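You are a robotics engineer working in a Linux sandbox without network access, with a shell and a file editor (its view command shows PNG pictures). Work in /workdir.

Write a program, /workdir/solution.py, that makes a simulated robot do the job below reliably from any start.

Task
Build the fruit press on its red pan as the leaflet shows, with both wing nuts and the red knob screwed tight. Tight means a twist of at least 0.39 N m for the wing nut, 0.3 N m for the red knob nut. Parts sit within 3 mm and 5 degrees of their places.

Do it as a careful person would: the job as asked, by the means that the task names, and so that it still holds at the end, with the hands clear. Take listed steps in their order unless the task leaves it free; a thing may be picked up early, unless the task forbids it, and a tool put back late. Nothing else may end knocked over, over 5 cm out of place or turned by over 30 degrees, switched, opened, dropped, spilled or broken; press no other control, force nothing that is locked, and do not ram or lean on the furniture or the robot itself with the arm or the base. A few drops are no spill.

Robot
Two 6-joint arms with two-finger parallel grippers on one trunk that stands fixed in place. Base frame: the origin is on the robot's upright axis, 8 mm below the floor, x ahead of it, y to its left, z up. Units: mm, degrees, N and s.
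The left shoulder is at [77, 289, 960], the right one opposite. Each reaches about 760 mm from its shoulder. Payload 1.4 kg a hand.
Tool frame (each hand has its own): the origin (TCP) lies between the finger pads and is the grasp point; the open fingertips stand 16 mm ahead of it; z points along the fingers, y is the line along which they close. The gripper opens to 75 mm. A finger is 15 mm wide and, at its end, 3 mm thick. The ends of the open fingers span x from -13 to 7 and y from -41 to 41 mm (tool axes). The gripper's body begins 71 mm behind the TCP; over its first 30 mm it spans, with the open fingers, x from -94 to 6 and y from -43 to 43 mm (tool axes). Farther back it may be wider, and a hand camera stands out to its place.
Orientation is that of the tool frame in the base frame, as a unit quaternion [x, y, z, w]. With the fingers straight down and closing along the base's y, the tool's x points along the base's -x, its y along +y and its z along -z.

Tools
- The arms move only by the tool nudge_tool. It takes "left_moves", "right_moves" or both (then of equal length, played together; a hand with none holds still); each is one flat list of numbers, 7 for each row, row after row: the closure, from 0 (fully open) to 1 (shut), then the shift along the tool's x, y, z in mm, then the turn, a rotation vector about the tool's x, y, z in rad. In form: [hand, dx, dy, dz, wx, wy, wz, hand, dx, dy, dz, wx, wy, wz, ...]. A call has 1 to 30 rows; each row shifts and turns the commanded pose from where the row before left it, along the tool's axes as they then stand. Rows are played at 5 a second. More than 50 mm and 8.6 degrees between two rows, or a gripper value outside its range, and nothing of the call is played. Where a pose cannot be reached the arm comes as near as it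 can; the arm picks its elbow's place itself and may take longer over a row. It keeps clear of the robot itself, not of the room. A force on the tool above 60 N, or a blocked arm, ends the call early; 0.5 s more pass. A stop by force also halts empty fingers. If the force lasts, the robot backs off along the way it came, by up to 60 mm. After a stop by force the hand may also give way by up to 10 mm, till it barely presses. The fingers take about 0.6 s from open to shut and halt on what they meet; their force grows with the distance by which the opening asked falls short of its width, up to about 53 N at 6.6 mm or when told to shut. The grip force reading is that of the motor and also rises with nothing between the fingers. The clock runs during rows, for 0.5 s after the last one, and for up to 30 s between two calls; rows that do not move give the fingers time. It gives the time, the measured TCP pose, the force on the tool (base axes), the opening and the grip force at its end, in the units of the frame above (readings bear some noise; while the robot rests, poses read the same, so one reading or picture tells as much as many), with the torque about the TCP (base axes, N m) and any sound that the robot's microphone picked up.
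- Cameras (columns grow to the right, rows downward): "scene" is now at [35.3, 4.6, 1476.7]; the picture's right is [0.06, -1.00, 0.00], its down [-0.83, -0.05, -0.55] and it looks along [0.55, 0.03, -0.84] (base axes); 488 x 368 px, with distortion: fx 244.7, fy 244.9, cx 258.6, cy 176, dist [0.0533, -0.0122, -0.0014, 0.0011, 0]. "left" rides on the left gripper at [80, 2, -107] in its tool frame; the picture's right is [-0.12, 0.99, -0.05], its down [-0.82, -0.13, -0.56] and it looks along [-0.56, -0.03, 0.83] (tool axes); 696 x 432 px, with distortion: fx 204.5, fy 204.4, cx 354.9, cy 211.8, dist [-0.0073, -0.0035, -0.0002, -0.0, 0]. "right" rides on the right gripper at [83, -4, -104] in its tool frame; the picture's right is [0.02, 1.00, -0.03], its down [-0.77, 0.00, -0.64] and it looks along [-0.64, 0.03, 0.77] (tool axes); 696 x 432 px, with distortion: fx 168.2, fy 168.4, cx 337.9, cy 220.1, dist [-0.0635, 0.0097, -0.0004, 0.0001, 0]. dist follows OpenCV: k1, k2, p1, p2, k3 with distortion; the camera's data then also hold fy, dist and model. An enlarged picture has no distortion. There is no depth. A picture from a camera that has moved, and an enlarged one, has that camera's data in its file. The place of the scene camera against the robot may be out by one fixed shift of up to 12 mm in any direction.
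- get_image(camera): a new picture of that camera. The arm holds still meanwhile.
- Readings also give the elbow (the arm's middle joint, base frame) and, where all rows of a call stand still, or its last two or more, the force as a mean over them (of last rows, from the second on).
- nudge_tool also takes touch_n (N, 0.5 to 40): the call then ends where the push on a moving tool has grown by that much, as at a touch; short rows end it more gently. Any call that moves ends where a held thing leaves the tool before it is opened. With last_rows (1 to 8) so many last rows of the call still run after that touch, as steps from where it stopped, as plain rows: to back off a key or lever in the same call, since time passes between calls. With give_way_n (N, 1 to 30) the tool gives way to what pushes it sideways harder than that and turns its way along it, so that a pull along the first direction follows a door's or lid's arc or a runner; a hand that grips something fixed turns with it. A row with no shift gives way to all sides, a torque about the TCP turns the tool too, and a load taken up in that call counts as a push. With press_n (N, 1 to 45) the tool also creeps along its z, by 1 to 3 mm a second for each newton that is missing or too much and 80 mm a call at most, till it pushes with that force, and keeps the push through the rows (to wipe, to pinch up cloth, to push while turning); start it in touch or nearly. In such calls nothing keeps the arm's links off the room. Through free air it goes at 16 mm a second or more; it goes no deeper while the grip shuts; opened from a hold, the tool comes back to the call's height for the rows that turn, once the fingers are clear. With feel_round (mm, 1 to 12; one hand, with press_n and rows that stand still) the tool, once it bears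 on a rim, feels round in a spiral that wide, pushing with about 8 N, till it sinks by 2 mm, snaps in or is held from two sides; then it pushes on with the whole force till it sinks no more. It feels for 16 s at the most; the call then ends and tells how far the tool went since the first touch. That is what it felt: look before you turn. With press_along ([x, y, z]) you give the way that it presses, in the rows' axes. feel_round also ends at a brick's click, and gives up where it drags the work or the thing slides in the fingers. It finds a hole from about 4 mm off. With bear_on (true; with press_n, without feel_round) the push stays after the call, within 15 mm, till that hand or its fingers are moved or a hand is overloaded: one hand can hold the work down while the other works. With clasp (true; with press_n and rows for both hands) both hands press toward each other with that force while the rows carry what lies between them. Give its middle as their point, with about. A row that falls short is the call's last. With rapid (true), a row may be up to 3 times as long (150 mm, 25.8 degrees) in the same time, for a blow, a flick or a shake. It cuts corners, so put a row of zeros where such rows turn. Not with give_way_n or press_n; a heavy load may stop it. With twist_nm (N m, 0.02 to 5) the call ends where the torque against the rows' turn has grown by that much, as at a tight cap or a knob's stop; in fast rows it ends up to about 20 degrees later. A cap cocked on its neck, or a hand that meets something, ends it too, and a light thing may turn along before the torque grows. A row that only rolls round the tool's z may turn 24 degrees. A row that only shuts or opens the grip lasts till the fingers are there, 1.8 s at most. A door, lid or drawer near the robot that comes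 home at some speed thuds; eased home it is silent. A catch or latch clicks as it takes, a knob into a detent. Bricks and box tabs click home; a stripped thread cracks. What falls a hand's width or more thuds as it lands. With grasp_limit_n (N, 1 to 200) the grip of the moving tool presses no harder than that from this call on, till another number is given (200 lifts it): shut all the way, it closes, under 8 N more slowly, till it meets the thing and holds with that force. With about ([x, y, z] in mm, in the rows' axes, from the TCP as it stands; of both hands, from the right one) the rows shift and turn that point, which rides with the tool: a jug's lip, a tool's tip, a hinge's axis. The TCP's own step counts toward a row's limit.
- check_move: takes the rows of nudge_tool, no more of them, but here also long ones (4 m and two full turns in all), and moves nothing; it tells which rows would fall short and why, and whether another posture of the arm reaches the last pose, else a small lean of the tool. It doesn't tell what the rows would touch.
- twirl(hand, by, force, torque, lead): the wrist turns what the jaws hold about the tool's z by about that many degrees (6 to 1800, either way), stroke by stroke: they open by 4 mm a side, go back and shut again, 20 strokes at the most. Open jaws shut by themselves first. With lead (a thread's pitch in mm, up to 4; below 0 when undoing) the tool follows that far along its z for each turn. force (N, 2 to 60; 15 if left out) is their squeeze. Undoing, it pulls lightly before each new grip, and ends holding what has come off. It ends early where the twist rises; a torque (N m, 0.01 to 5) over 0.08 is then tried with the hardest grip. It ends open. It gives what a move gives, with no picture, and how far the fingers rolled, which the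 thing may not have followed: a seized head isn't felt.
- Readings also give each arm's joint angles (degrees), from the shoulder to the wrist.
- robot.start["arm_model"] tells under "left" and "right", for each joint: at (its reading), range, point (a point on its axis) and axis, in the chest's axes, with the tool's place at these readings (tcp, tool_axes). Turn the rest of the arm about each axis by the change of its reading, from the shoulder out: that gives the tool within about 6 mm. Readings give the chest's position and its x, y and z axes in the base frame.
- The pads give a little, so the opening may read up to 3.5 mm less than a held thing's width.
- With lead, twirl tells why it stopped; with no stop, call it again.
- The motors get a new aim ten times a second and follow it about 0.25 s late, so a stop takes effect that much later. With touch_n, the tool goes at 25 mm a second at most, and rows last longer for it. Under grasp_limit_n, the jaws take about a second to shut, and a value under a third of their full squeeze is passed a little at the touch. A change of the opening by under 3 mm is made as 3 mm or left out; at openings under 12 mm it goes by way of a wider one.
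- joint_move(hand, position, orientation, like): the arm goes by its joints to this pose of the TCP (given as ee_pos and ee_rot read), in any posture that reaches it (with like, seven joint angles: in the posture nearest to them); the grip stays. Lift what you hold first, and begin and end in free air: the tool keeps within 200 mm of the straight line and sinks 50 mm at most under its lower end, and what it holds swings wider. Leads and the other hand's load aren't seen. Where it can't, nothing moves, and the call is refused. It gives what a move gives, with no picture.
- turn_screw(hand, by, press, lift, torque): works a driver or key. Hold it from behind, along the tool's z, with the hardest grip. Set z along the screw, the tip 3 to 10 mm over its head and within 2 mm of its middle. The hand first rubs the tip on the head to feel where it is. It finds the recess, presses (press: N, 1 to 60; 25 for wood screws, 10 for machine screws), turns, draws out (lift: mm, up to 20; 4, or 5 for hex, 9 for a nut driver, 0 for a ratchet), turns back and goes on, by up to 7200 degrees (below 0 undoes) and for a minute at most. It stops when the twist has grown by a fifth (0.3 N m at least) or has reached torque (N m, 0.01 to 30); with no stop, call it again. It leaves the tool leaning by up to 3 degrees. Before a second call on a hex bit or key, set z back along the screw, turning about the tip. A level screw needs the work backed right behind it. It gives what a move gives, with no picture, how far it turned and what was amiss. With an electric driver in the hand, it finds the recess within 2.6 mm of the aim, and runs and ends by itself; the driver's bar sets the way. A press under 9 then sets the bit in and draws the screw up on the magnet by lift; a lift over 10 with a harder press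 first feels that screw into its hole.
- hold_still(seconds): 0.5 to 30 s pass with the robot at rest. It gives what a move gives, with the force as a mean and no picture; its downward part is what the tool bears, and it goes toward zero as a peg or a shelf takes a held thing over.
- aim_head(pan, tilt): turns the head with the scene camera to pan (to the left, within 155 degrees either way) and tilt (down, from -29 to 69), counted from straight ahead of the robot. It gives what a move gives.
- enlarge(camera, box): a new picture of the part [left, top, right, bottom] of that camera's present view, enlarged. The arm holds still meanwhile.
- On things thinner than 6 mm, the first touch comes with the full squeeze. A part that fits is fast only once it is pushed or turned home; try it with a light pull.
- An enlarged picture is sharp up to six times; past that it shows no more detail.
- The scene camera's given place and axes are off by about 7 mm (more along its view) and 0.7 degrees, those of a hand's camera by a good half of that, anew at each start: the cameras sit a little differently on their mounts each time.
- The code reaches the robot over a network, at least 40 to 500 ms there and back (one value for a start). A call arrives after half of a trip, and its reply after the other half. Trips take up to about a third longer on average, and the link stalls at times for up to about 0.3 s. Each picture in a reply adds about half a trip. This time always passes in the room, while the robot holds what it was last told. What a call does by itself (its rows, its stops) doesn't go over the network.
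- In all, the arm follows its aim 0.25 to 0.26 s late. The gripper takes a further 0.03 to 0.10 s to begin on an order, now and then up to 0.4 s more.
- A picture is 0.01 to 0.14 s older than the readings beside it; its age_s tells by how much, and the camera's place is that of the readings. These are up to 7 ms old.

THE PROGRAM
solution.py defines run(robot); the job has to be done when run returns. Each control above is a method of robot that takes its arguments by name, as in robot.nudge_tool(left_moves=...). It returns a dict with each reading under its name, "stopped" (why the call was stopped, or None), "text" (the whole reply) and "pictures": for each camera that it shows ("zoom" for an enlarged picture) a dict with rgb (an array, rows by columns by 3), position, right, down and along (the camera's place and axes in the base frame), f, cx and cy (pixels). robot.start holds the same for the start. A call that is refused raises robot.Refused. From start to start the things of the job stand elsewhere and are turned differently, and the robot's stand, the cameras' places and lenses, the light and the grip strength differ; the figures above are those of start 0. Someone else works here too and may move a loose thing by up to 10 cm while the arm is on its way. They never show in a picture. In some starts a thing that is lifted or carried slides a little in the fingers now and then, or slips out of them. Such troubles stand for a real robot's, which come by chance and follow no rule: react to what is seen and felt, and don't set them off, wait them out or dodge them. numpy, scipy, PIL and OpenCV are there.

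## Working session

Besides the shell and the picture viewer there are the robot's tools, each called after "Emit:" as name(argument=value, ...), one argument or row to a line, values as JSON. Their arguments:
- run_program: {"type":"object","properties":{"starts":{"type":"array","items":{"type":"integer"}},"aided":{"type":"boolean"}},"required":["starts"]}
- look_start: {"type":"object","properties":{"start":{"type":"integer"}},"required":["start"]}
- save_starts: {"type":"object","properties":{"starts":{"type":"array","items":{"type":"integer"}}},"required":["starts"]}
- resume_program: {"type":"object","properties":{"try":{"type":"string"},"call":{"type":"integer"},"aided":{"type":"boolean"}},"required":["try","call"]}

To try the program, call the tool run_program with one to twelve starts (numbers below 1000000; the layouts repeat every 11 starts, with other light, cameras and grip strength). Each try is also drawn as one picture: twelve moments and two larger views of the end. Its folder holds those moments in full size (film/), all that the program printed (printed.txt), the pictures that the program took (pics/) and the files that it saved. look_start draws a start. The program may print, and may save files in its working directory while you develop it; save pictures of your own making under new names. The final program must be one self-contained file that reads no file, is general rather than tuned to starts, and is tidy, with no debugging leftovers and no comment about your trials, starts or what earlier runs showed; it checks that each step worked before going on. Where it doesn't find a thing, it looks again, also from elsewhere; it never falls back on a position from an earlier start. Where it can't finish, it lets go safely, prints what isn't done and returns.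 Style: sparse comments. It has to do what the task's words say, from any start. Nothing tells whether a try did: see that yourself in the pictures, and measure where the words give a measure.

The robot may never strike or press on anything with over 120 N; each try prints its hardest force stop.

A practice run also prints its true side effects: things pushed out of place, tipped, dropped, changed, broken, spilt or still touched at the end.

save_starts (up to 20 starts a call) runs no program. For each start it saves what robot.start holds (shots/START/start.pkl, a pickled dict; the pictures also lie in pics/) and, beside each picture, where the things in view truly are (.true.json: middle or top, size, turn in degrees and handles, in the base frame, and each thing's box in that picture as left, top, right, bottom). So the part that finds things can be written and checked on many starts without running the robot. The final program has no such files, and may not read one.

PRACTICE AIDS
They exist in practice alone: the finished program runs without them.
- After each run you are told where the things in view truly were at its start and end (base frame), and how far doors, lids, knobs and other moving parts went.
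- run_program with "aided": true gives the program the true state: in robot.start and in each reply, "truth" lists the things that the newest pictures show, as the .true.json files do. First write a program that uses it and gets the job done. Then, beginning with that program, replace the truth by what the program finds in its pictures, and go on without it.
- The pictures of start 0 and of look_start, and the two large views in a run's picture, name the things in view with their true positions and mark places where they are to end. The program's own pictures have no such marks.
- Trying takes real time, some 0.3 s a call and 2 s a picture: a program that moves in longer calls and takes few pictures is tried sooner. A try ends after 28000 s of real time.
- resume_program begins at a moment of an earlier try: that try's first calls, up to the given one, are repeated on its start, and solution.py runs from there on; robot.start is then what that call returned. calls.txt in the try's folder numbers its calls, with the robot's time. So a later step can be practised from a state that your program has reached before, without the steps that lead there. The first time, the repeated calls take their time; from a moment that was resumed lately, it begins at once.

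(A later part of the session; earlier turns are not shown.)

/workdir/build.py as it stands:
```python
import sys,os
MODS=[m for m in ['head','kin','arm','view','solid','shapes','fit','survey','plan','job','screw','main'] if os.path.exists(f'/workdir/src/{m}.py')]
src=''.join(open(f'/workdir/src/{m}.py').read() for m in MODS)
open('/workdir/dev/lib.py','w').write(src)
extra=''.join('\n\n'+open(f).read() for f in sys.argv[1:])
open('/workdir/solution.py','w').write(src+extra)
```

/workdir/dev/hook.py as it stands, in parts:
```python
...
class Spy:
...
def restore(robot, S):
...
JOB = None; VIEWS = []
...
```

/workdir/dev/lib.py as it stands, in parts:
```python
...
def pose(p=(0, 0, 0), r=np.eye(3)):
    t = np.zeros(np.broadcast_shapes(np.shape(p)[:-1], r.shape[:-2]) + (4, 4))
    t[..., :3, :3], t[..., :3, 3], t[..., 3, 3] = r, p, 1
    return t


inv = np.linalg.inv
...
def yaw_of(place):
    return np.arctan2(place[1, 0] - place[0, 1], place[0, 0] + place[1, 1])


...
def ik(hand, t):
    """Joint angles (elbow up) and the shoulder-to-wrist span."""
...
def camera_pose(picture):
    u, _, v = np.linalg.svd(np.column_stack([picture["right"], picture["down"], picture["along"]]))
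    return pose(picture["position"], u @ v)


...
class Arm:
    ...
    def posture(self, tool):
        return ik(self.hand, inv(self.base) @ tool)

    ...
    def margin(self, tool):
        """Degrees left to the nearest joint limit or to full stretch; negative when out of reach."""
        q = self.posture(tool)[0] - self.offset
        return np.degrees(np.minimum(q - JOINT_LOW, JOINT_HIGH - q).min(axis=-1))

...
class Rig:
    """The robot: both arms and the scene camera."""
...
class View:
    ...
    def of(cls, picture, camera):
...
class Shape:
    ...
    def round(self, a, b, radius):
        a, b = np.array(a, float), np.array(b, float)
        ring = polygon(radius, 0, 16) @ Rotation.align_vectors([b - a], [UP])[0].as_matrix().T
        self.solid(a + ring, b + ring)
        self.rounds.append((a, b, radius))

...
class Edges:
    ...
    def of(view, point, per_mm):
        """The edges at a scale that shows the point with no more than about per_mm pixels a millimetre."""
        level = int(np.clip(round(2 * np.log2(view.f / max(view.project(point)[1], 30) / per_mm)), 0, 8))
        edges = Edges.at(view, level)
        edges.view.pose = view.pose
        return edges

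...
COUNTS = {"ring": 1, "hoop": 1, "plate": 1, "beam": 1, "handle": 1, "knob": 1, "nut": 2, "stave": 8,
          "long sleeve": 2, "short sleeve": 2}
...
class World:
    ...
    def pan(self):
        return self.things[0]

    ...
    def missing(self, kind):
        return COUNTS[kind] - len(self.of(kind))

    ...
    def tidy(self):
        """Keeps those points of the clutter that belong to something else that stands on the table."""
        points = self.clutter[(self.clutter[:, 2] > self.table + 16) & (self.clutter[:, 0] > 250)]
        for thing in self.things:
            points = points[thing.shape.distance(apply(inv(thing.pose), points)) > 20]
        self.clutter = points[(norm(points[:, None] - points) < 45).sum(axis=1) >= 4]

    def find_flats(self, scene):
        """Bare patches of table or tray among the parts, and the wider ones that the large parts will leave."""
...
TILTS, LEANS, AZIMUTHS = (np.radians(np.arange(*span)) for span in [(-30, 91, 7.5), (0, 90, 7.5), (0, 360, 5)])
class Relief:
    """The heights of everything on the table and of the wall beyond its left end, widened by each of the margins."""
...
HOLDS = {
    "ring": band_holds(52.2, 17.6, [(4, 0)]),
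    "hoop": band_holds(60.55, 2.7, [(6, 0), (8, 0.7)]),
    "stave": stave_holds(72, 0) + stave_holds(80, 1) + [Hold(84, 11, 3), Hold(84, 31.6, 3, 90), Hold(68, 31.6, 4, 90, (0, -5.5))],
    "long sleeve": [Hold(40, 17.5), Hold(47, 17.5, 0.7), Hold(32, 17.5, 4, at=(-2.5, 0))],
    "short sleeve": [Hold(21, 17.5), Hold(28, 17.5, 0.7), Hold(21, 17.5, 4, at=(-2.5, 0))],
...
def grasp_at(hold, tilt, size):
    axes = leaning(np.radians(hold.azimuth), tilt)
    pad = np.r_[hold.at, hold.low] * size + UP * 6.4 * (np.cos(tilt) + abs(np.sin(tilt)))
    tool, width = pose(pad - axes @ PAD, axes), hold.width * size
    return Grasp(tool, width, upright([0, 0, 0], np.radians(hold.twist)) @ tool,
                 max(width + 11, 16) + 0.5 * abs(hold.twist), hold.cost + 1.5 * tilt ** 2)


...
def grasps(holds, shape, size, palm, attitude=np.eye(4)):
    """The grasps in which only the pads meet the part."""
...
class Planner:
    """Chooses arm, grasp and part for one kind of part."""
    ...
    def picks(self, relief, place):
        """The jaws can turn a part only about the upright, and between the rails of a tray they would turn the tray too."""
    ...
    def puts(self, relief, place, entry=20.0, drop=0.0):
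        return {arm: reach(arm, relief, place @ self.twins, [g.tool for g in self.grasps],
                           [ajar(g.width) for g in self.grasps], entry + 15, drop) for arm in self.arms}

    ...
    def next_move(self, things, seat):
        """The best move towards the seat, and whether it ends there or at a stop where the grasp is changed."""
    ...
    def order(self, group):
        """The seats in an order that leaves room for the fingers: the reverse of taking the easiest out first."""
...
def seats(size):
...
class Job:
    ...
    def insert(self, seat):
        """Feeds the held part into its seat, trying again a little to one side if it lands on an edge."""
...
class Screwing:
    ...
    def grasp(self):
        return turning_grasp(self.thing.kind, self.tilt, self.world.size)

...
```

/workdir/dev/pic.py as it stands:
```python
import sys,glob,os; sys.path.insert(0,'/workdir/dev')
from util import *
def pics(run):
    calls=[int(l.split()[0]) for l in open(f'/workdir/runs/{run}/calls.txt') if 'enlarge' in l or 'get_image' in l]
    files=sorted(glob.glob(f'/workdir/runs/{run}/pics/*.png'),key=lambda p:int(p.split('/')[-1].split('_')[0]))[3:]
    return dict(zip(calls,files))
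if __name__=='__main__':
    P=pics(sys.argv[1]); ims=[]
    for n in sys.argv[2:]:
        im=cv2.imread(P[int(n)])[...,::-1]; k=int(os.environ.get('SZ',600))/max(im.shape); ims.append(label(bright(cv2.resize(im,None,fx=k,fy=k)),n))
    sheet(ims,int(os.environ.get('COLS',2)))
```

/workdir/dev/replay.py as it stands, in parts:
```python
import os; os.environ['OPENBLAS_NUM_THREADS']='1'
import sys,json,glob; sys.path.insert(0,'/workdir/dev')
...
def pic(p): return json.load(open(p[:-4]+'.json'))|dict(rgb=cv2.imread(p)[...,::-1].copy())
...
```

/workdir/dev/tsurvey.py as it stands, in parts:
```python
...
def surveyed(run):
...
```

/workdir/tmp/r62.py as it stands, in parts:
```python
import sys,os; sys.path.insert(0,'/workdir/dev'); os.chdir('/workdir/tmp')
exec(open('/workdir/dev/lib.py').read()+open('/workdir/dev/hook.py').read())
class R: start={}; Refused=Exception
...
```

```bash
cd /workdir; awk '$1>=700' runs/052_start67/calls.txt | awk '{printf "%s:%d:%s ", $1,$2,substr($4,1,1)}'; echo; for r in 043_start34 045_start45 046_start56; do echo $r; grep "MOVE nut\|TROUBLE.*\(nut\|short or\)" runs/$r/log.txt | cut -c1-140; done
```

```text
700:1286:n 701:1290:n 702:1294:n 703:1299:n 704:1303:n 705:1306:n 706:1308:n 707:1308:e 708:1308:e 709:1312:n 710:1314:n 711:1315:j 712:1315:e 713:1316:e 714:1320:n 715:1321:n 716:1323:n 717:1325:n 718:1327:n 719:1329:n 720:1330:n 721:1332:n 722:1333:n 723:1334:n 724:1336:n 725:1336:e 726:1336:e 727:1341:n 728:1345:n 729:1346:n 730:1348:n 731:1354:n 732:1356:n 733:1356:e 734:1356:e 735:1356:e 736:1366:n 737:1368:n 738:1369:n 739:1374:n 740:1374:e 741:1374:e 742:1375:e 743:1375:e 744:1375:e 745:1377:n 746:1379:n 747:1381:n 748:1383:n 749:1384:n 750:1386:n 751:1387:n 752:1393:n 753:1394:n 754:1394:e 755:1395:e 756:1395:e 757:1395:e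 758:1395:e 759:1396:e 760:1396:e 761:1396:e 762:1396:e 763:1396:e 764:1397:e 765:1397:e 766:1397:e 767:1397:e 768:1397:e 769:1398:e 770:1399:e 771:1402:e 772:1402:e 773:1420:n 774:1420:e 775:1443:n 776:1443:e 777:1467:e 778:1468:e 779:1500:n 780:1500:e 781:1534:n 782:1534:e 783:1564:e 784:1564:e 785:1592:n 786:1592:e 787:1618:n 788:1618:e 789:1641:e 790:1663:n 791:1664:n 792:1669:n 793:1691:n 794:1692:n 795:1698:n 796:1698:e 797:1734:n 798:1735:n 799:1740:n 800:1740:e 801:1774:n 802:1774:e 803:1804:e 804:1804:e 805:1838:n 806:1839:e 807:1872:n 808:1872:e 809:1903:e 810:1930:n 811:1931:n 812:1936:n 813:1936:e 814:1965:n 815:1965:e 816:2001:n 817:2002:n 818:2002:e 819:2002:e 820:2002:e 821:2003:e 822:2003:e 823:2003:e 824:2003:e 825:2003:e 826:2004:e 827:2004:e 828:2004:e 829:2004:e 830:2005:e 831:2005:e 832:2005:e 833:2005:e 834:2006:e 835:2006:e 836:2016:e 837:2016:e 838:2016:e 839:2016:e 840:2016:e 841:2017:e 842:2017:e 843:2017:e 844:2017:e 845:2018:e 846:2018:e 847:2018:e 848:2018:e 849:2018:e 850:2019:e 851:2019:e 852:2020:e 853:2020:e 854:2029:e 855:2029:e 856:2029:e 857:2030:e 858:2030:e 859:2030:e 860:2030:e 861:2031:e 862:2031:e 863:2031:e 864:2031:e 865:2031:e 866:2032:e 867:2032:e 868:2032:e 869:2032:e 870:2033:e 871:2033:e 872:2042:e 873:2042:e 874:2043:e 875:2043:e 876:2043:e 877:2043:e 878:2043:e 879:2044:e 880:2044:e 881:2044:e 882:2044:e 883:2045:e 884:2045:e 885:2045:e 886:2045:e 887:2045:e 888:2046:e 889:2047:e 890:2055:e 891:2056:e 892:2056:e 893:2056:e 894:2056:e 895:2057:e 896:2057:e 897:2057:e 898:2057:e 899:2057:e 900:2058:e 901:2058:e 902:2058:e 903:2058:e 904:2059:e 905:2059:e 906:2060:e 907:2060:e 908:2069:e 909:2069:e 910:2070:e 911:2070:e 912:2070:e 913:2070:e 914:2070:e 915:2071:e 916:2071:e 917:2071:e 918:2071:e 919:2072:e 920:2072:e 921:2072:e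 922:2072:e 923:2072:e 924:2073:e 925:2074:e 926:2083:e 927:2083:e 928:2083:e 929:2083:e 930:2083:e 931:2084:e 932:2084:e 933:2084:e 934:2084:e 935:2084:e 936:2085:e 937:2085:e 938:2085:e 939:2085:e 940:2086:e 941:2086:e 942:2087:e 943:2087:e 
043_start34
 610  1382  2410 MOVE nut [182.6 -55.  757.9] right direct cost 5.9 tilt 0 w 43.5 short 0.0
 620  1406  2428 TROUBLE the arm fell short or touched something [75.1, 54.8] ['pick', 'take', 'descend', 'glide', 'run']
 639  1415  2460 MOVE nut [182.2 -54.6 756.6] right direct cost 8.1 tilt -22 w 19.5 short 0.0
 734  1738  3050 MOVE nut [ 171.6 -231.7  756.7] right STAGE cost 9.3 tilt -15 w 19.5 short 0.0
 758  1796  3125 MOVE nut [282.  -18.  752.2] right direct cost 0.8 tilt 15 w 19.5 short 0.0
045_start45
 639  1054  1624 MOVE nut [181.9 -54.9 753.1] left direct cost 9.2 tilt 45 w 43.5 short 0.0
 645  1071  1639 TROUBLE the nut is no longer where it was [55.0, 75.0] ['persist', '<lambda>', 'finish', 'fill', 'pick']
 664  1079  1666 MOVE nut [182.1 -54.9 752.6] right direct cost 10.3 tilt -30 w 43.5 short 0.0
 679  1116  1691 TROUBLE the fingers have missed the nut [75.0, 55.0] ['<lambda>', 'finish', 'fill', 'pick', 'take']
 701  1125  1738 MOVE nut [166.6 -53.6 753.3] left STAGE cost 2.2 tilt 0 w 19.5 short 0.0
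 707  1161  1756 TROUBLE the nut is no longer where it was [30.8, 75.0] ['persist', '<lambda>', 'finish', 'fill', 'pick']
 726  1169  1781 MOVE nut [165.7 -54.1 752.9] left STAGE cost 5.2 tilt 0 w 19.5 short 0.0
 732  1189  1793 TROUBLE the nut is no longer where it was [30.5, 75.0] ['persist', '<lambda>', 'finish', 'fill', 'pick']
 751  1197  1817 MOVE nut [166.2 -54.4 752.9] left STAGE cost 4.3 tilt -15 w 19.5 short 0.0
 775  1248  1863 MOVE nut [282.  -18.  747.3] right direct cost 2.3 tilt 15 w 19.5 short 0.0
 886  1537  2463 MOVE nut [ 171.2 -231.5  751.9] right direct cost 13.4 tilt -15 w 19.5 short 0.0
046_start56
 637  1184  1810 MOVE nut [185.3 -60.8 752.8] left direct cost 9.2 tilt 45 w 43.5 short 0.0
 646  1208  1827 TROUBLE the arm fell short or touched something [55.0, 74.5] ['pick', 'take', 'descend', 'glide', 'run']
 665  1215  1854 MOVE nut [185.3 -60.7 752.2] right STAGE cost 4.8 tilt -15 w 43.5 short 0.0
 670  1244  1868 TROUBLE the arm fell short or touched something [75.0, 54.5] ['fill', 'pick', 'approach', 'travel', 'run']
 691  1256  1898 MOVE nut [184.8 -60.6 753.5] right STAGE cost 6.3 tilt -22 w 19.5 short 0.0
 717  1325  1949 MOVE nut [342.   60.  753.3] right direct cost 2.3 tilt 15 w 19.5 short 0.0
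 827  1615  2581 MOVE nut [ 174.  -237.6  752.7] right direct cost 13.1 tilt -15 w 19.5 short 0.0
```

View /workdir/runs/052_start67/film.png

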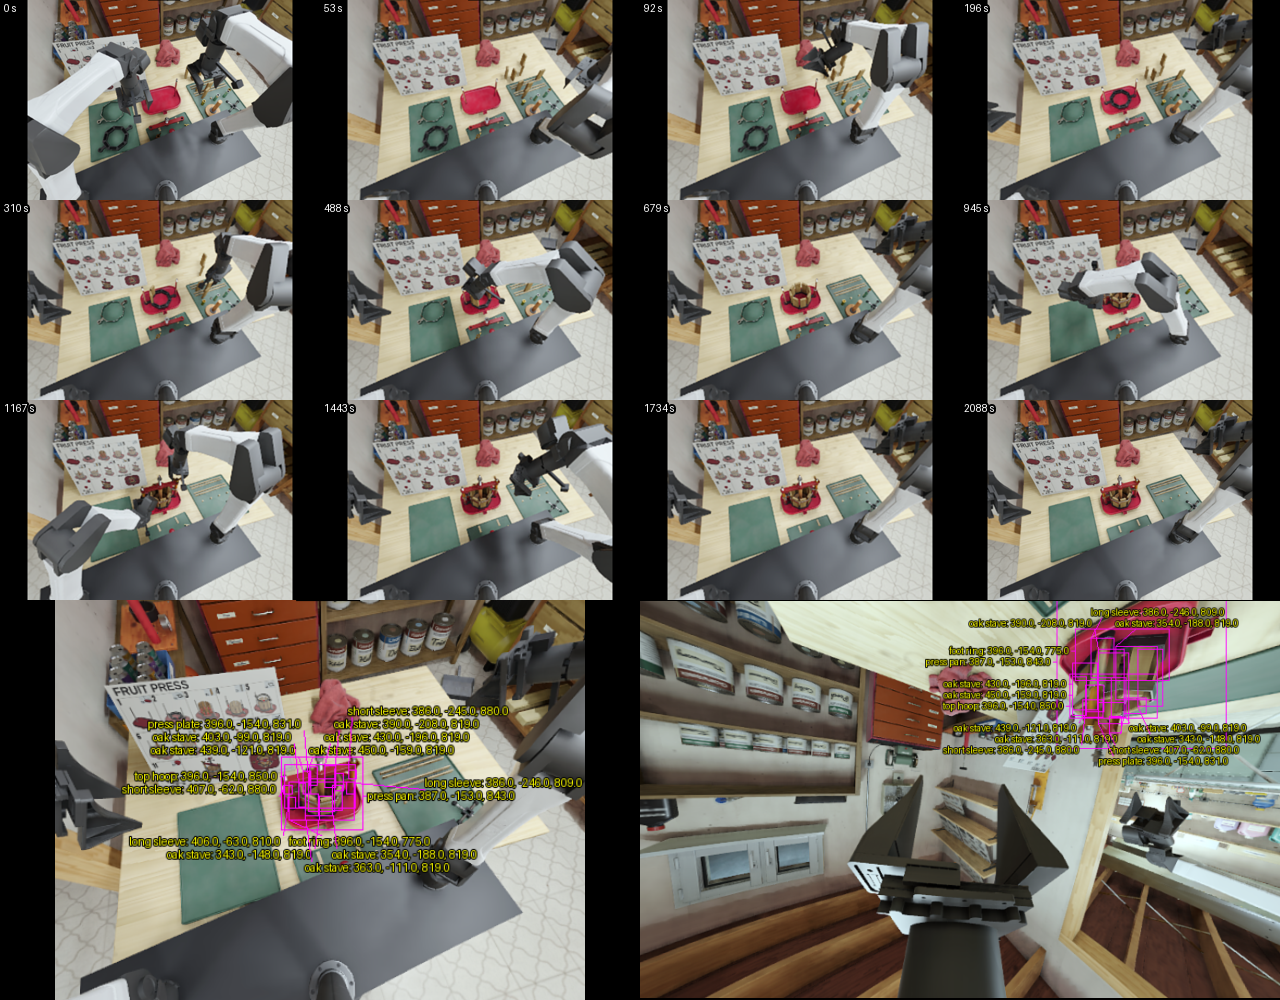

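Emit:
save_starts(
  starts=[67],
)

```text
shots/67: start.pkl, pics/000_scene.true.json, pics/000_right.true.json, pics/000_left.true.json
```

```bash
cd /workdir && COLS=3 SZ=520 python3 dev/pic.py 052_start67 740 742 744 769 770 774 776 796 800
```

```text
(no output)
```

View /workdir/tmp/a.png

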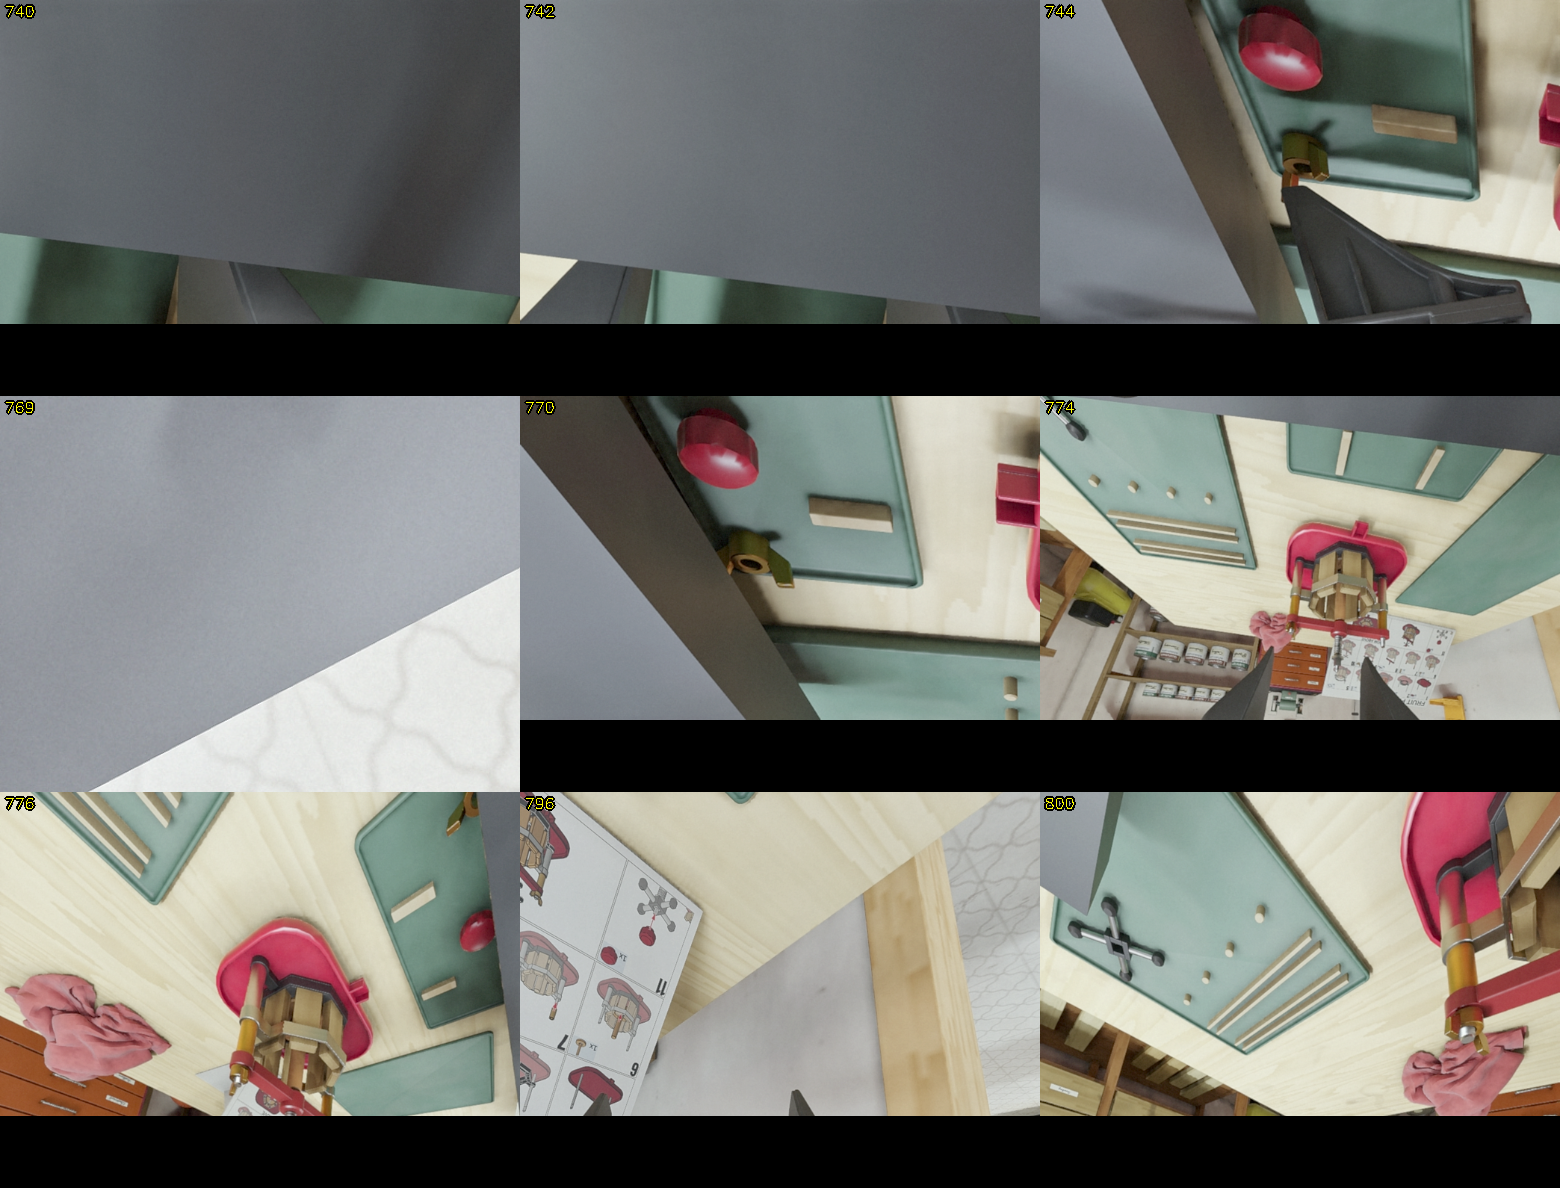

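```bash
cd /workdir && cat src/survey.py
```

```text
COUNTS = {"ring": 1, "hoop": 1, "plate": 1, "beam": 1, "handle": 1, "knob": 1, "nut": 2, "stave": 8,
          "long sleeve": 2, "short sleeve": 2}
ALIKE = [["ring", "hoop"], ["plate"], ["beam"], ["handle"], ["knob"], ["nut"], ["stave"], ["long sleeve", "short sleeve"]]
BENCH = np.array([[150, -640], [870, 620]])
LEVEL, ASKEW = [8, 8, 2, 0.004, 0.004, 0.3], [5, 5, 2, 0.05, 0.05, 0.2]
PLINTH = Shape(10)
PLINTH.solid(oblong(-300, 0, -425, 425, -60), oblong(-300, 0, -425, 425, 0))
PLINTH.solid(*[polygon(56, z, 12, (-100, -300)) for z in (0, 70)])
PLINTH.solid(*[polygon(56, z, 12, (-100, 300)) for z in (0, 70)])
PLINTH.lines(*[np.array([[0, y, 0], [0, y, -60]]) for y in (-400, 400)])


def turns(kind, step, lying=False):
    """Yaws that tell a part's attitudes apart."""
    count = 1 + (kind in REVERSIBLE) if lying else SYMMETRY.get(kind)
    return np.arange(0, 2 * np.pi / count - 1e-6, np.radians(step)) if count else [0.0]


def best_views(views, point, radius, number):
    """The views that show the place around the point best, from different sides."""
    probes = point + np.vstack([polygon(radius, 15, 8), polygon(radius / 2, 40, 4)])
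    worth = []
    for view in views:
        uv, depth = view.project(probes)
        seen = view.inside(uv) & (depth > 30)
        for other, at in view.blocks:
            if seen.any():
                seen &= ~other.hides(apply(inv(at), probes), apply(inv(at), view.eye), 0)
        worth.append(seen.mean() ** 2 * min(1.5, view.f / np.linalg.norm(view.eye - point)))
    worth, ways, chosen = np.array(worth), unit([view.eye - point for view in views]), []
    while len(chosen) < number and worth.max() > 0.06:
        k = worth.argmax()
        chosen.append(views[k])
        worth *= np.clip(np.linalg.norm(ways - ways[k], axis=1) / 0.5, 0, 1)
    return chosen


def tones(rgb):
    return cv2.GaussianBlur(np.log(rgb.astype(np.float32) + 20), (0, 0), 1.5)


def roughness(picture):
    return np.hypot(*[norm(np.gradient(picture, axis=axis)) for axis in (0, 1)])


class Thing:
    def __init__(self, kind, shape, place):
        self.kind, self.shape, self.pose = kind, shape, place
        self.home, self.seat = place, None

    @property
    def at(self):
        return self.pose[:3, 3]

    def corners(self):
        return apply(self.pose, self.shape.corners)

    def around(self, margin):
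        """Points that enclose the part with a margin."""
        return np.vstack([self.corners() + margin * way for way in [*np.eye(3), *-np.eye(3)]])

    def variants(self, count):
        """Its pose, and if that would show, the same turned by count small steps either way."""
        if self.kind not in SYMMETRY and not tipped(self.pose):
            return self.pose[None]
        middle = self.corners().mean(axis=0)
        step = 2 / norm((self.corners() - middle)[:, :2]).max()
        return upright(middle, step * np.arange(-count, count + 1)) @ pose(-middle) @ self.pose


class World:
    """The parts, and the table that they stand on."""

    def __init__(self):
        self.things, self.shapes, self.size, self.table = [], dict(SHAPES), 1.0, 742.0
        self.clutter, self.flats, self.plinth = np.zeros((0, 3)), np.zeros((0, 3)), pose([154, 0, 857])
        self.clearings, self.letdowns, self.backdrop = np.zeros((0, 3)), [], None

    @property
    def pan(self):
        return self.things[0]

    def of(self, kind):
        return [thing for thing in self.things if thing.kind == kind]

    def missing(self, kind):
        return COUNTS[kind] - len(self.of(kind))

    def doubt(self, kind, place):
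        """How often a part of this kind has given trouble at this place."""
        middle = self.shapes[kind].corners.mean(axis=0)
        return sum(kind == other and norm(apply(place, middle) - apply(at, middle)) < 8 for other, at in self.letdowns)

    def blocks(self, *but):
        return [(thing.shape, thing.pose) for thing in self.things if thing not in but]

    def built(self):
        return [thing for thing in self.things if thing is self.pan or thing.seat]

    def loose(self):
        return [thing for thing in self.things[1:] if not thing.seat]

    def press(self):
        """The pan and what has been put on it, as one shape in the pan's frame."""
        shape = Shape()
        for thing in self.built():
            shape.add(thing.shape, inv(self.pan.pose) @ thing.pose)
        return shape

    def proud(self, thing, seat):
        """How much higher a part sits in its seat than those that are already on the press do in theirs."""
        def rise(part, place):
            return np.mean(part.corners()[:, 2] - apply(self.pan.pose @ place, part.shape.corners)[:, 2])

        return rise(thing, seat.place) - np.median([0.7] + [rise(other, other.seat.place) for other in self.built()[1:]])

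    def move_press(self, place):
        change = place @ inv(self.pan.pose)
        for thing in self.built():
            thing.pose = change @ thing.pose

    def resize(self, size):
        self.size = size
        self.shapes = {kind: shape.scaled(size) for kind, shape in SHAPES.items()}
        for thing in self.things:
            thing.shape = self.shapes[thing.kind]

    def rest(self, kind):
        """Heights above the table at which a part may stand."""
        return {"pan": [PAN_FLOOR * self.size], "beam": [12.2 * self.size]}.get(kind, [TRAY, 0.0])

    def possible(self, kind, place, scene):
        """Whether a part can be at the place: not inside another, nor where the scene shows only the bare room."""
        shape = self.shapes[kind]
        if any(np.mean(thing.shape.distance(apply(inv(thing.pose) @ place, shape.core)) < 1) > 0.05
               for thing in self.things if norm(thing.at - place[:3, 3]) < 250):
            return False
        if self.things and self.pan.shape.distance(apply(inv(self.pan.pose) @ place, shape.corners)).min() < -3:
            return False
        if scene.fresh is None:
            return True
        points, _, share = visible(shape, place, scene, self.blocks())
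        u, v = scene.project(points)[0].astype(int).T
        return share < 0.25 or scene.fresh[v, u].mean() > 0.65

    def attitudes(self, kind):
        """The ways in which a part may stand or lie on a flat top."""
        corners, ways = self.shapes[kind].corners, [np.eye(4)]
        for tip, spin in np.radians(TIPPED.get(kind, [])):
            turn = rot_x(tip) @ rot_z(spin)
            ways.append(pose(-np.r_[turn[:2] @ corners.mean(axis=0), (corners @ turn[2]).min()], turn))
        return ways

    def proposals(self, kind, views, area, heights, number, attitude=np.eye(4)):
        """Likely places of a part within the area, the best first."""
        shape, found = self.shapes[kind], []
        radius = norm(apply(attitude, shape.corners)[:, :2]).max()
        cell = 4.0 if kind == "pan" else 3.0 if radius > 80 else 2.0
        counts = np.ceil((area[1] - area[0]) / (90 * cell)).astype(int)
        tile = (area[1] - area[0]) / counts
        for index in np.ndindex(*counts):
            middle = np.r_[area[0] + tile * (np.array(index) + 0.5), self.table]
            own = best_views(views, middle, 0.4 * tile.max(), 2 if radius > 40 else 4)
            places = [upright(middle + UP * z, yaw) @ attitude for z in heights
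                      for yaw in turns(kind, min(12, np.degrees(1.8 * cell / radius)), tipped(attitude))]
            if own:
                scores = scan(shape, places, own, cell, int(tile.max() / 2 / cell) + 2, most=60)
                found += peaks(scores, places, cell, number)
        free = (place for _, place in sorted(found, key=lambda f: -f[0]) if self.possible(kind, place, views[0]))
        return list(itertools.islice(free, number))

    def pin_down(self, kind, place, views):
        """Fits a part that stands or lies near the place."""
        thing, lying = Thing(kind, self.shapes[kind], place), tipped(place)
        middle, low = thing.corners()[:, :2].mean(axis=0), thing.corners()[:, 2].min()
        blocks = [block for block in self.blocks() if norm(block[1][:3, 3] - thing.at) < 250]
        views = best_views(views, np.r_[middle, low], 0.6 * norm(thing.corners()[:, :2] - middle).max(), 6)
        if not views:
            return Fit(place, 0.0, 0.0, 1.0)
        heights = np.arange(0, 22, TRAY) if lying else self.rest(kind)
        places = np.vstack([raised(thing.variants(2), self.table + z - low) for z in heights])
        start = peaks(scan(thing.shape, places, views[:4], 1.3, 6, blocks=blocks), places, 1.3, 1)[0][1]
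        fit = refine(thing.shape, start, views, ASKEW if lying else LEVEL, blocks, (3, 2, 1.2, 0.7)[not lying:])
        if not self.backdrop:
            return fit
        # A rail or a rim fits just as well a little farther along.
        slid = [refine(thing.shape, fit.pose @ pose(UP * z), views, [1e-3] * 6, blocks, [0.7]).quality for z in (-7, 7)]
        return fit._replace(quality=fit.quality - 2 * np.clip(np.mean(slid) + 0.11 - fit.quality, 0, 0.11))

    def find(self, kinds, views, area, least, spare=5, lying=False):
        """Adds the missing parts of these kinds, as far as the views show them."""
        worth = lambda found: merit(found[1]) - 0.05 * self.doubt(found[0], found[1].pose)
        fits = [(kind, self.pin_down(kind, place, views)) for kind in kinds if self.missing(kind)
                for attitude in self.attitudes(kind)[:None if lying else 1]
                for place in self.proposals(kind, views, area, [np.mean(self.rest(kind))],
                                            2 * self.missing(kind) + spare, attitude)]
        still_open = lambda found: self.missing(found[0]) and self.possible(found[0], found[1].pose, views[0])
        while fits := list(filter(still_open, fits)):
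            kind, best = max(fits, key=worth)
            if worth((kind, best)) < least:
                return
            thing = Thing(kind, self.shapes[kind], best.pose)
            self.things.append(thing)
            fits = [(kind, self.pin_down(kind, fit.pose, views) if norm(fit.pose[:3, 3] - thing.at) < 70 else fit)
                    for kind, fit in filter(still_open, fits)]

    def find_plinth(self, views):
        """The front edge of the robot's own stand, which may overhang the table."""
        axes = np.eye(3)[::2]
        place = peaks(scan(PLINTH, [self.plinth], views, 3, 7, axes), [self.plinth], 3, 1, axes)[0][1]
        self.plinth = refine(PLINTH, place, views, [5, 0.01, 5, 0.01, 0.0001, 0.01], widths=(3, 2)).pose

    def find_pan(self, scene, views):
        """The pan gives the table's height and the size of all parts."""
        rough = likeliest(SHAPES["pan"], self.proposals("pan", [scene], BENCH, [5, 17, 35], 3), [scene],
                          [10, 10, 30, 0.01, 0.01, 0.2], (), widths=(6, 4, 2.5, 1.5)).pose
        own = best_views(views, rough[:3, 3], 70, 10)
        trials = [(size, pose(scene.eye + size * (rough[:3, 3] - scene.eye), rough[:3, :3]))
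                  for size in np.arange(0.89, 1.13, 0.005)]
        size, place = max(trials, key=lambda t: scan(SHAPES["pan"].scaled(t[0]), [t[1]], own, 3.0).item())
        for heights in range(-24, 25, 6), [0]:
            fit = likeliest(SHAPES["pan"].scaled(size), raised(place, heights), own, [5, 5, 5, 0.02, 0.02, 0.05, 0.02], (),
                            widths=(3, 2, 1.2, 0.7))
            size, place = size * fit.size, fit.pose
        if fit.quality < 0.3:
            raise Trouble("the pan is not in sight")
        self.resize(size)
        self.things.append(Thing("pan", self.shapes["pan"], place))
        self.table = place[2, 3] - PAN_FLOOR * size

    def level(self, views):
        """Refits what has been found, and gives the change of frame that makes the table level."""
        rows, wanted, weights, sizes = [], [], [], []
        for thing in self.things:
            radius = np.abs(thing.shape.corners).max()
            own = best_views(views, thing.at, 0.6 * radius, 10)
            fit = refine(thing.shape, thing.pose, own, [3, 3, 5, 0.02, 0.02, 0.05, 0.01], self.blocks(thing), (2, 1.2, 0.7))
            thing.pose = fit.pose
            if radius > 90:
                sizes.append(fit.size)
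            normal = fit.pose[:3, 2]
            rows += [[1, *(thing.at[:2] - [450, 0])], [0, 1, 0], [0, 0, 1]]
            wanted += [thing.at[2] - self.rest(thing.kind)[0], -normal[0], -normal[1]]
            weights += [1 / 0.6, radius / 0.6, radius / 0.6]
        rows, wanted, weights = np.array(rows), np.array(wanted), np.array(weights)
        trust = weights
        for _ in range(8):
            plane = np.linalg.lstsq(rows * trust[:, None], wanted * trust, rcond=None)[0]
            trust = weights / np.hypot(1, weights * (rows @ plane - wanted))
        self.resize(self.size * np.median(sizes))
        self.table = plane[0]
        pivot = pose([450, 0, plane[0]])
        change = nudged(pivot, np.array([0, 0, 0, -plane[2], plane[1], 0])) @ inv(pivot)
        for thing in self.things:
            thing.pose = upright(apply(change, thing.at), yaw_of(change @ thing.pose))
        for view in views:
            view.rebase(change)
        self.clutter, self.plinth = apply(change, self.clutter), change @ self.plinth
        return change

    def remember(self, scene):
        """Keeps a picture of the room with the parts left out."""
        parts = np.zeros(scene.valid.shape, np.uint8)
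        for thing in self.things:
            for solid in thing.shape.solids:
                cv2.fillConvexPoly(parts, cv2.convexHull(np.int32(scene.project(apply(thing.pose, solid.corners))[0])), 1)
        self.backdrop = tones(scene.rgb), parts > 0

    def changes(self, scene):
        """Where the scene shows anything but the bare room."""
        room, unknown = self.backdrop
        change = roughness(tones(scene.rgb) - room)
        return ndimage.binary_dilation((change > max(0.012, 3.5 * np.median(change)) + 0.15 * roughness(room)) | unknown,
                                       iterations=4)

    def tidy(self):
        """Keeps those points of the clutter that belong to something else that stands on the table."""
        points = self.clutter[(self.clutter[:, 2] > self.table + 16) & (self.clutter[:, 0] > 250)]
        for thing in self.things:
            points = points[thing.shape.distance(apply(inv(thing.pose), points)) > 20]
        self.clutter = points[(norm(points[:, None] - points) < 45).sum(axis=1) >= 4]

    def find_flats(self, scene):
        """Bare patches of table or tray among the parts, and the wider ones that the large parts will leave."""
        grid = np.moveaxis(np.mgrid[BENCH[0, 0]:BENCH[1, 0], BENCH[0, 1]:BENCH[1, 1]], 0, -1)
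        uv = scene.project(np.dstack([grid, np.full(grid.shape[:2], self.table + 2)]))[0]
        plan = cv2.remap(scene.rgb, uv.astype(np.float32), None, cv2.INTER_LINEAR)
        rough = roughness(plan := tones(plan)) > 0.045
        among = np.zeros(rough.shape, np.uint8)
        outline = cv2.convexHull(np.int32([thing.at[1::-1] - BENCH[0, ::-1] for thing in self.things]))
        cv2.fillConvexPoly(among, outline, 1)
        cv2.fillConvexPoly(among, cv2.convexHull(np.int32(self.pan.corners()[:, 1::-1] - BENCH[0, ::-1])), 0)
        flat = (ndimage.distance_transform_edt(scene.inside(uv) & ~rough) > 21) & (among > 0) & (grid % 6 == 0).all(axis=2)
        green = plan[..., 1] - plan[..., 0]
        tray = green[tuple(np.int32(self.of("hoop")[0].at[:2] - BENCH[0]))]
        on_tray = green[flat] > (tray + np.percentile(green[flat], 20)) / 2
        self.flats = np.c_[grid[flat], self.table + TRAY * on_tray]
        self.clearings = np.array([self.of(kind)[0].at for kind in ("ring", "hoop", "plate")])
```

```bash
cd /workdir && cat > tmp/s67.py <<'E'
import sys; sys.path.insert(0,'/workdir/dev')
from tsurvey import *
s,rig,w,views=surveyed('052_start67')
job=Job.__new__(Job); job.rig,job.world=rig,w
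print([(k,w.missing(k)) for k in COUNTS if w.missing(k)])
w.tidy(); w.find_flats(views[0])
for t in w.of('nut')+w.of('knob'): print(t.kind,t.at,np.degrees(yaw_of(t.pose)))
print('plinth',w.plinth[:3,3],np.degrees(yaw_of(w.plinth)),'table',w.table,w.size)
for h,a in rig.arms.items(): print(h,np.degrees(a.offset),a.base[:3,3])
S=dict(n=0,scene=rig.scene,lens=rig.lens,arms={h:{k:v for k,v in a.__dict__.items() if k not in('rig','palm')} for h,a in rig.arms.items()},world={k:getattr(w,k) for k in('size','table','clutter','flats','plinth','clearings','letdowns')},homes=[t.home for t in w.things],things=[(t.kind,t.pose,t.seat and tuple(t.seat)) for t in w.things],grip=None,move=None)
pickle.dump(S,open('tmp/S67.pkl','wb'))
E
time python3 tmp/s67.py; grep -n -A12 "PLINTH =\|def nut\|\"nut\"" src/shapes.py | head -60
```

```text
[]
nut [178.5 -57.  751.2] 115.33316657501246
nut [ 167.4 -233.8  750.4] 55.54137305234168
knob [ 171.6 -136.6  751.7] -5.347221126648802
plinth [149.4   0.3 854.6] -0.05415474730241086 table 745.852256917736 1.034995108076708
left [-0.1 -0.   0.2  0.7 -1.   2.7] [ 0.8 -0.4 -5.8]
right [ 0.   0.2  0.8  2.7 -0.   1.7] [20.4 -5.  -8.3]
75:def nut_shape():
76-    shape = turned_shape(1.5, (9.4, 0, 12.1), bore=4.9)
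77-    wing = np.array([[9, 0, 3.2], [19.2, 0, 10.2], [21, 0, 22], [13, 0, 22], [9, 0, 12.4]])
78-    for angle in (0, np.pi):
79-        shape.prism(turned(wing - [0, 2.05, 0], angle), turned(wing + [0, 2.05, 0], angle))
80-    return shape
81-
82-
83-def handle_shape():
84-    shape = Shape(2)
85-    shape.prism(square(11.9, 0), square(11.9, 12.4))
86-    shape.loops(square(6.6, 12.4))
87-    for way in polygon(1, 0, 4):
--
104:    "nut": nut_shape(),
105-    "handle": handle_shape(),
106-    "knob": turned_shape(1.5, (8, 0, 7), (15, 7, 18.2)),
107-}
108:SYMMETRY = {"pan": 2, "ring": 2, "hoop": 2, "stave": 2, "beam": 2, "nut": 2, "handle": 4}
109-TIPPED = {"stave": [(90, 0), (90, 90)], "long sleeve": [(90, 0)], "short sleeve": [(90, 0)], "plate": [(106, 0)],
110:          "beam": [(95, 0)], "nut": [(109, 0), (90, 0)], "knob": [(45, 0), (90, 0)]}
111-REVERSIBLE = ("stave", "long sleeve", "short sleeve")
112-
113-
114-def finger_shape():
115-    """The finger on the tool's +y side with the jaws shut."""
116-    shape = Shape()
117-    cuts = [np.array([[back, inner, z], [5.5, inner, z], [5.5, front, z], [max(back, -12), front, z], [back, rear, z]])
118-            for z, back, inner, front, rear in [(15.5, -7, 0, 3, 3), (0, -20.5, 0, 5, 4), (-12, -31, 0, 9, 5),
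119-                                                (-35, -54, 1, 20, 8), (-46, -72, 2, 27, 12), (-52, -98, 2, 30, 20),
120-                                                (-70, -98, 2, 30, 20)]]
121-    for a, b in zip(cuts, cuts[1:]):
122-        shape.solid(a, b)
real	4m2.941s
user	4m4.048s
sys	0m1.773s
```

```bash
cd /workdir && cat > tmp/n67.py <<'E'
import sys,os; sys.path.insert(0,'/workdir/dev'); os.chdir('/workdir/tmp'); os.environ['OPENBLAS_NUM_THREADS']='1'
exec(open('/workdir/dev/lib.py').read()+open('/workdir/dev/hook.py').read())
class R: start={}; Refused=Exception
SPY=Spy(R)
def load(p):
    global JOB
    job=JOB=restore(SPY,pickle.load(open('/workdir/'+p,'rb'))); w=job.world
    for g in seats(w.size)[:7]:
        for s,t in zip(g,w.of(g[0].kind)):
            if not t.seat: t.seat=s; t.pose=w.pan.pose@s.place
    return job,w
def hold_of(w,g):
    for h in HOLDS['nut']:
        for t in TILTS:
            if np.allclose(grasp_at(h,t,w.size).approach,g.approach) and np.allclose(grasp_at(h,t,w.size).tool,g.tool): return h,round(np.degrees(t),1)
if __name__=='__main__':
    job,w=load('tmp/S67.pkl'); P=Planner(job.rig,w,'nut'); G=P.order(seats(w.size)[7])
    for s in G:
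        m,d=P.next_move([t for t in w.of('nut') if not t.seat],s); T=m.source@m.grasp.approach
        print(m.thing.at,m.arm.hand,d,round(m.cost,1),hold_of(w,m.grasp),'z',T[:3,2].round(2).tolist(),'y',T[:3,1].round(2).tolist(),np.degrees(m.arm.posture(T)[0]))
        pk=P.picks(Relief(w,m.thing,m.thing.pose),m.thing.pose); pu=P.puts(Relief(w),w.pan.pose@s.place,s.entry,s.drop)
        L=sorted((r.cost[k]+g.cost,a.hand,k) for a,r in pk.items() for k,g in enumerate(P.grasps))[:14]
        for c,h,k in L:
            a=job.rig.arms[h]; T=pk[a].part[k]@P.grasps[k].approach; hh,t=hold_of(w,P.grasps[k])
            print('   %.1f'%c,h,'g %.1f'%P.grasps[k].cost,hh.width,hh.azimuth,hh.twist,t,'az %.0f'%np.degrees(np.arctan2(-T[0,1],T[1,1])),'margin %.0f'%a.margin(T),'put %.1f'%pu[a].cost[k])
        m.thing.seat=s; m.thing.pose=w.pan.pose@s.place
E
python3 build.py; python3 tmp/n67.py; python3 - <<'E'
import sys; sys.path.insert(0,'/workdir/dev')
from replay import *
import pic as PIC
P=PIC.pics('052_start67')
class R: start=pickle.load(open('shots/67/start.pkl','rb'))
rig=Rig(R); a=rig.arms['right']
T=camera_pose(pic(P[740]))@inv(a.mount); print(T.round(2).tolist(),np.degrees(ik('right',T)[0]))
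E
```

```text
[178.5 -57.  751.2] left True 9.1 (Hold(low=10, width=42, cost=3.0, azimuth=90, at=(0, 0), twist=0.0), np.float64(45.0)) z [-0.64, -0.3, -0.71] y [0.43, -0.9, 0.0] [-55.6  41.2 101.4  46.4  45.  102.5]
   3.8 left g 3.1 42 90 0.0 -15.0 az 25 margin 30 put inf
   3.8 right g 3.1 42 90 0.0 -15.0 az 25 margin 40 put inf
   4.3 right g 2.1 18.8 17 0.0 -22.5 az -48 margin 28 put inf
   4.4 left g 4.4 42 78 0.0 -7.5 az 13 margin 39 put inf
   4.4 right g 4.4 42 78 0.0 -7.5 az 13 margin 49 put inf
   4.8 right g 4.8 42 78 0.0 -30.0 az 13 margin 29 put inf
   5.1 left g 4.4 42 78 0.0 0.0 az 13 margin 35 put inf
   5.1 right g 4.4 42 78 0.0 0.0 az 13 margin 43 put inf
   5.2 left g 4.5 42 78 0.0 -15.0 az 13 margin 41 put inf
   5.2 right g 4.5 42 78 0.0 -15.0 az 13 margin 43 put inf
   5.2 left g 3.0 42 90 0.0 -7.5 az 25 margin 27 put inf
   5.2 right g 3.0 42 90 0.0 -7.5 az 25 margin 48 put inf
   5.3 left g 4.6 42 78 0.0 -22.5 az 13 margin 37 put inf
   5.3 right g 4.6 42 78 0.0 -22.5 az 13 margin 36 put inf
[ 167.4 -233.8  750.4] right False 30.8 (Hold(low=10, width=42, cost=25.660747216720164, azimuth=114, at=(0, 0), twist=0.0), np.float64(-15.0)) z [-0.26, 0.04, -0.97] y [0.18, 0.98, -0.0] [ 15.3  14.6 147.6  32.7  -6.8  25. ]
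   30.8 right g 25.8 42 114 0.0 -15.0 az -10 margin 21 put inf
   30.8 right g 25.7 42 114 0.0 -7.5 az -10 margin 15 put inf
   inf left g 2.3 18.8 -17 0.0 -30.0 az 39 margin 7 put inf
   inf left g 2.1 18.8 -17 0.0 -22.5 az 39 margin 6 put inf
   inf left g 2.0 18.8 -17 0.0 -15.0 az 39 margin 4 put inf
   inf left g 1.9 18.8 -17 0.0 -7.5 az 39 margin 3 put inf
   inf left g 1.9 18.8 -17 0.0 0.0 az 39 margin 1 put inf
   inf left g 1.9 18.8 -17 0.0 7.5 az 39 margin -14 put inf
   inf left g 2.0 18.8 -17 0.0 15.0 az 39 margin -14 put inf
   inf left g 2.1 18.8 -17 0.0 22.5 az 39 margin -14 put inf
   inf left g 2.3 18.8 -17 0.0 30.0 az 39 margin -14 put inf
   inf left g 2.5 18.8 -17 0.0 37.5 az 39 margin -17 put inf
   inf left g 2.8 18.8 -17 0.0 45.0 az 39 margin -22 put inf
   inf left g 3.1 18.8 -17 0.0 52.5 az 39 margin -28 put inf
[[-0.97, -0.04, -0.22, 181.18], [-0.05, 1.0, 0.02, -228.23], [0.22, 0.03, -0.98, 802.13], [0.0, 0.0, 0.0, 1.0]] [ 19.6   9.9 143.8  38.   -5.   16.4]
```

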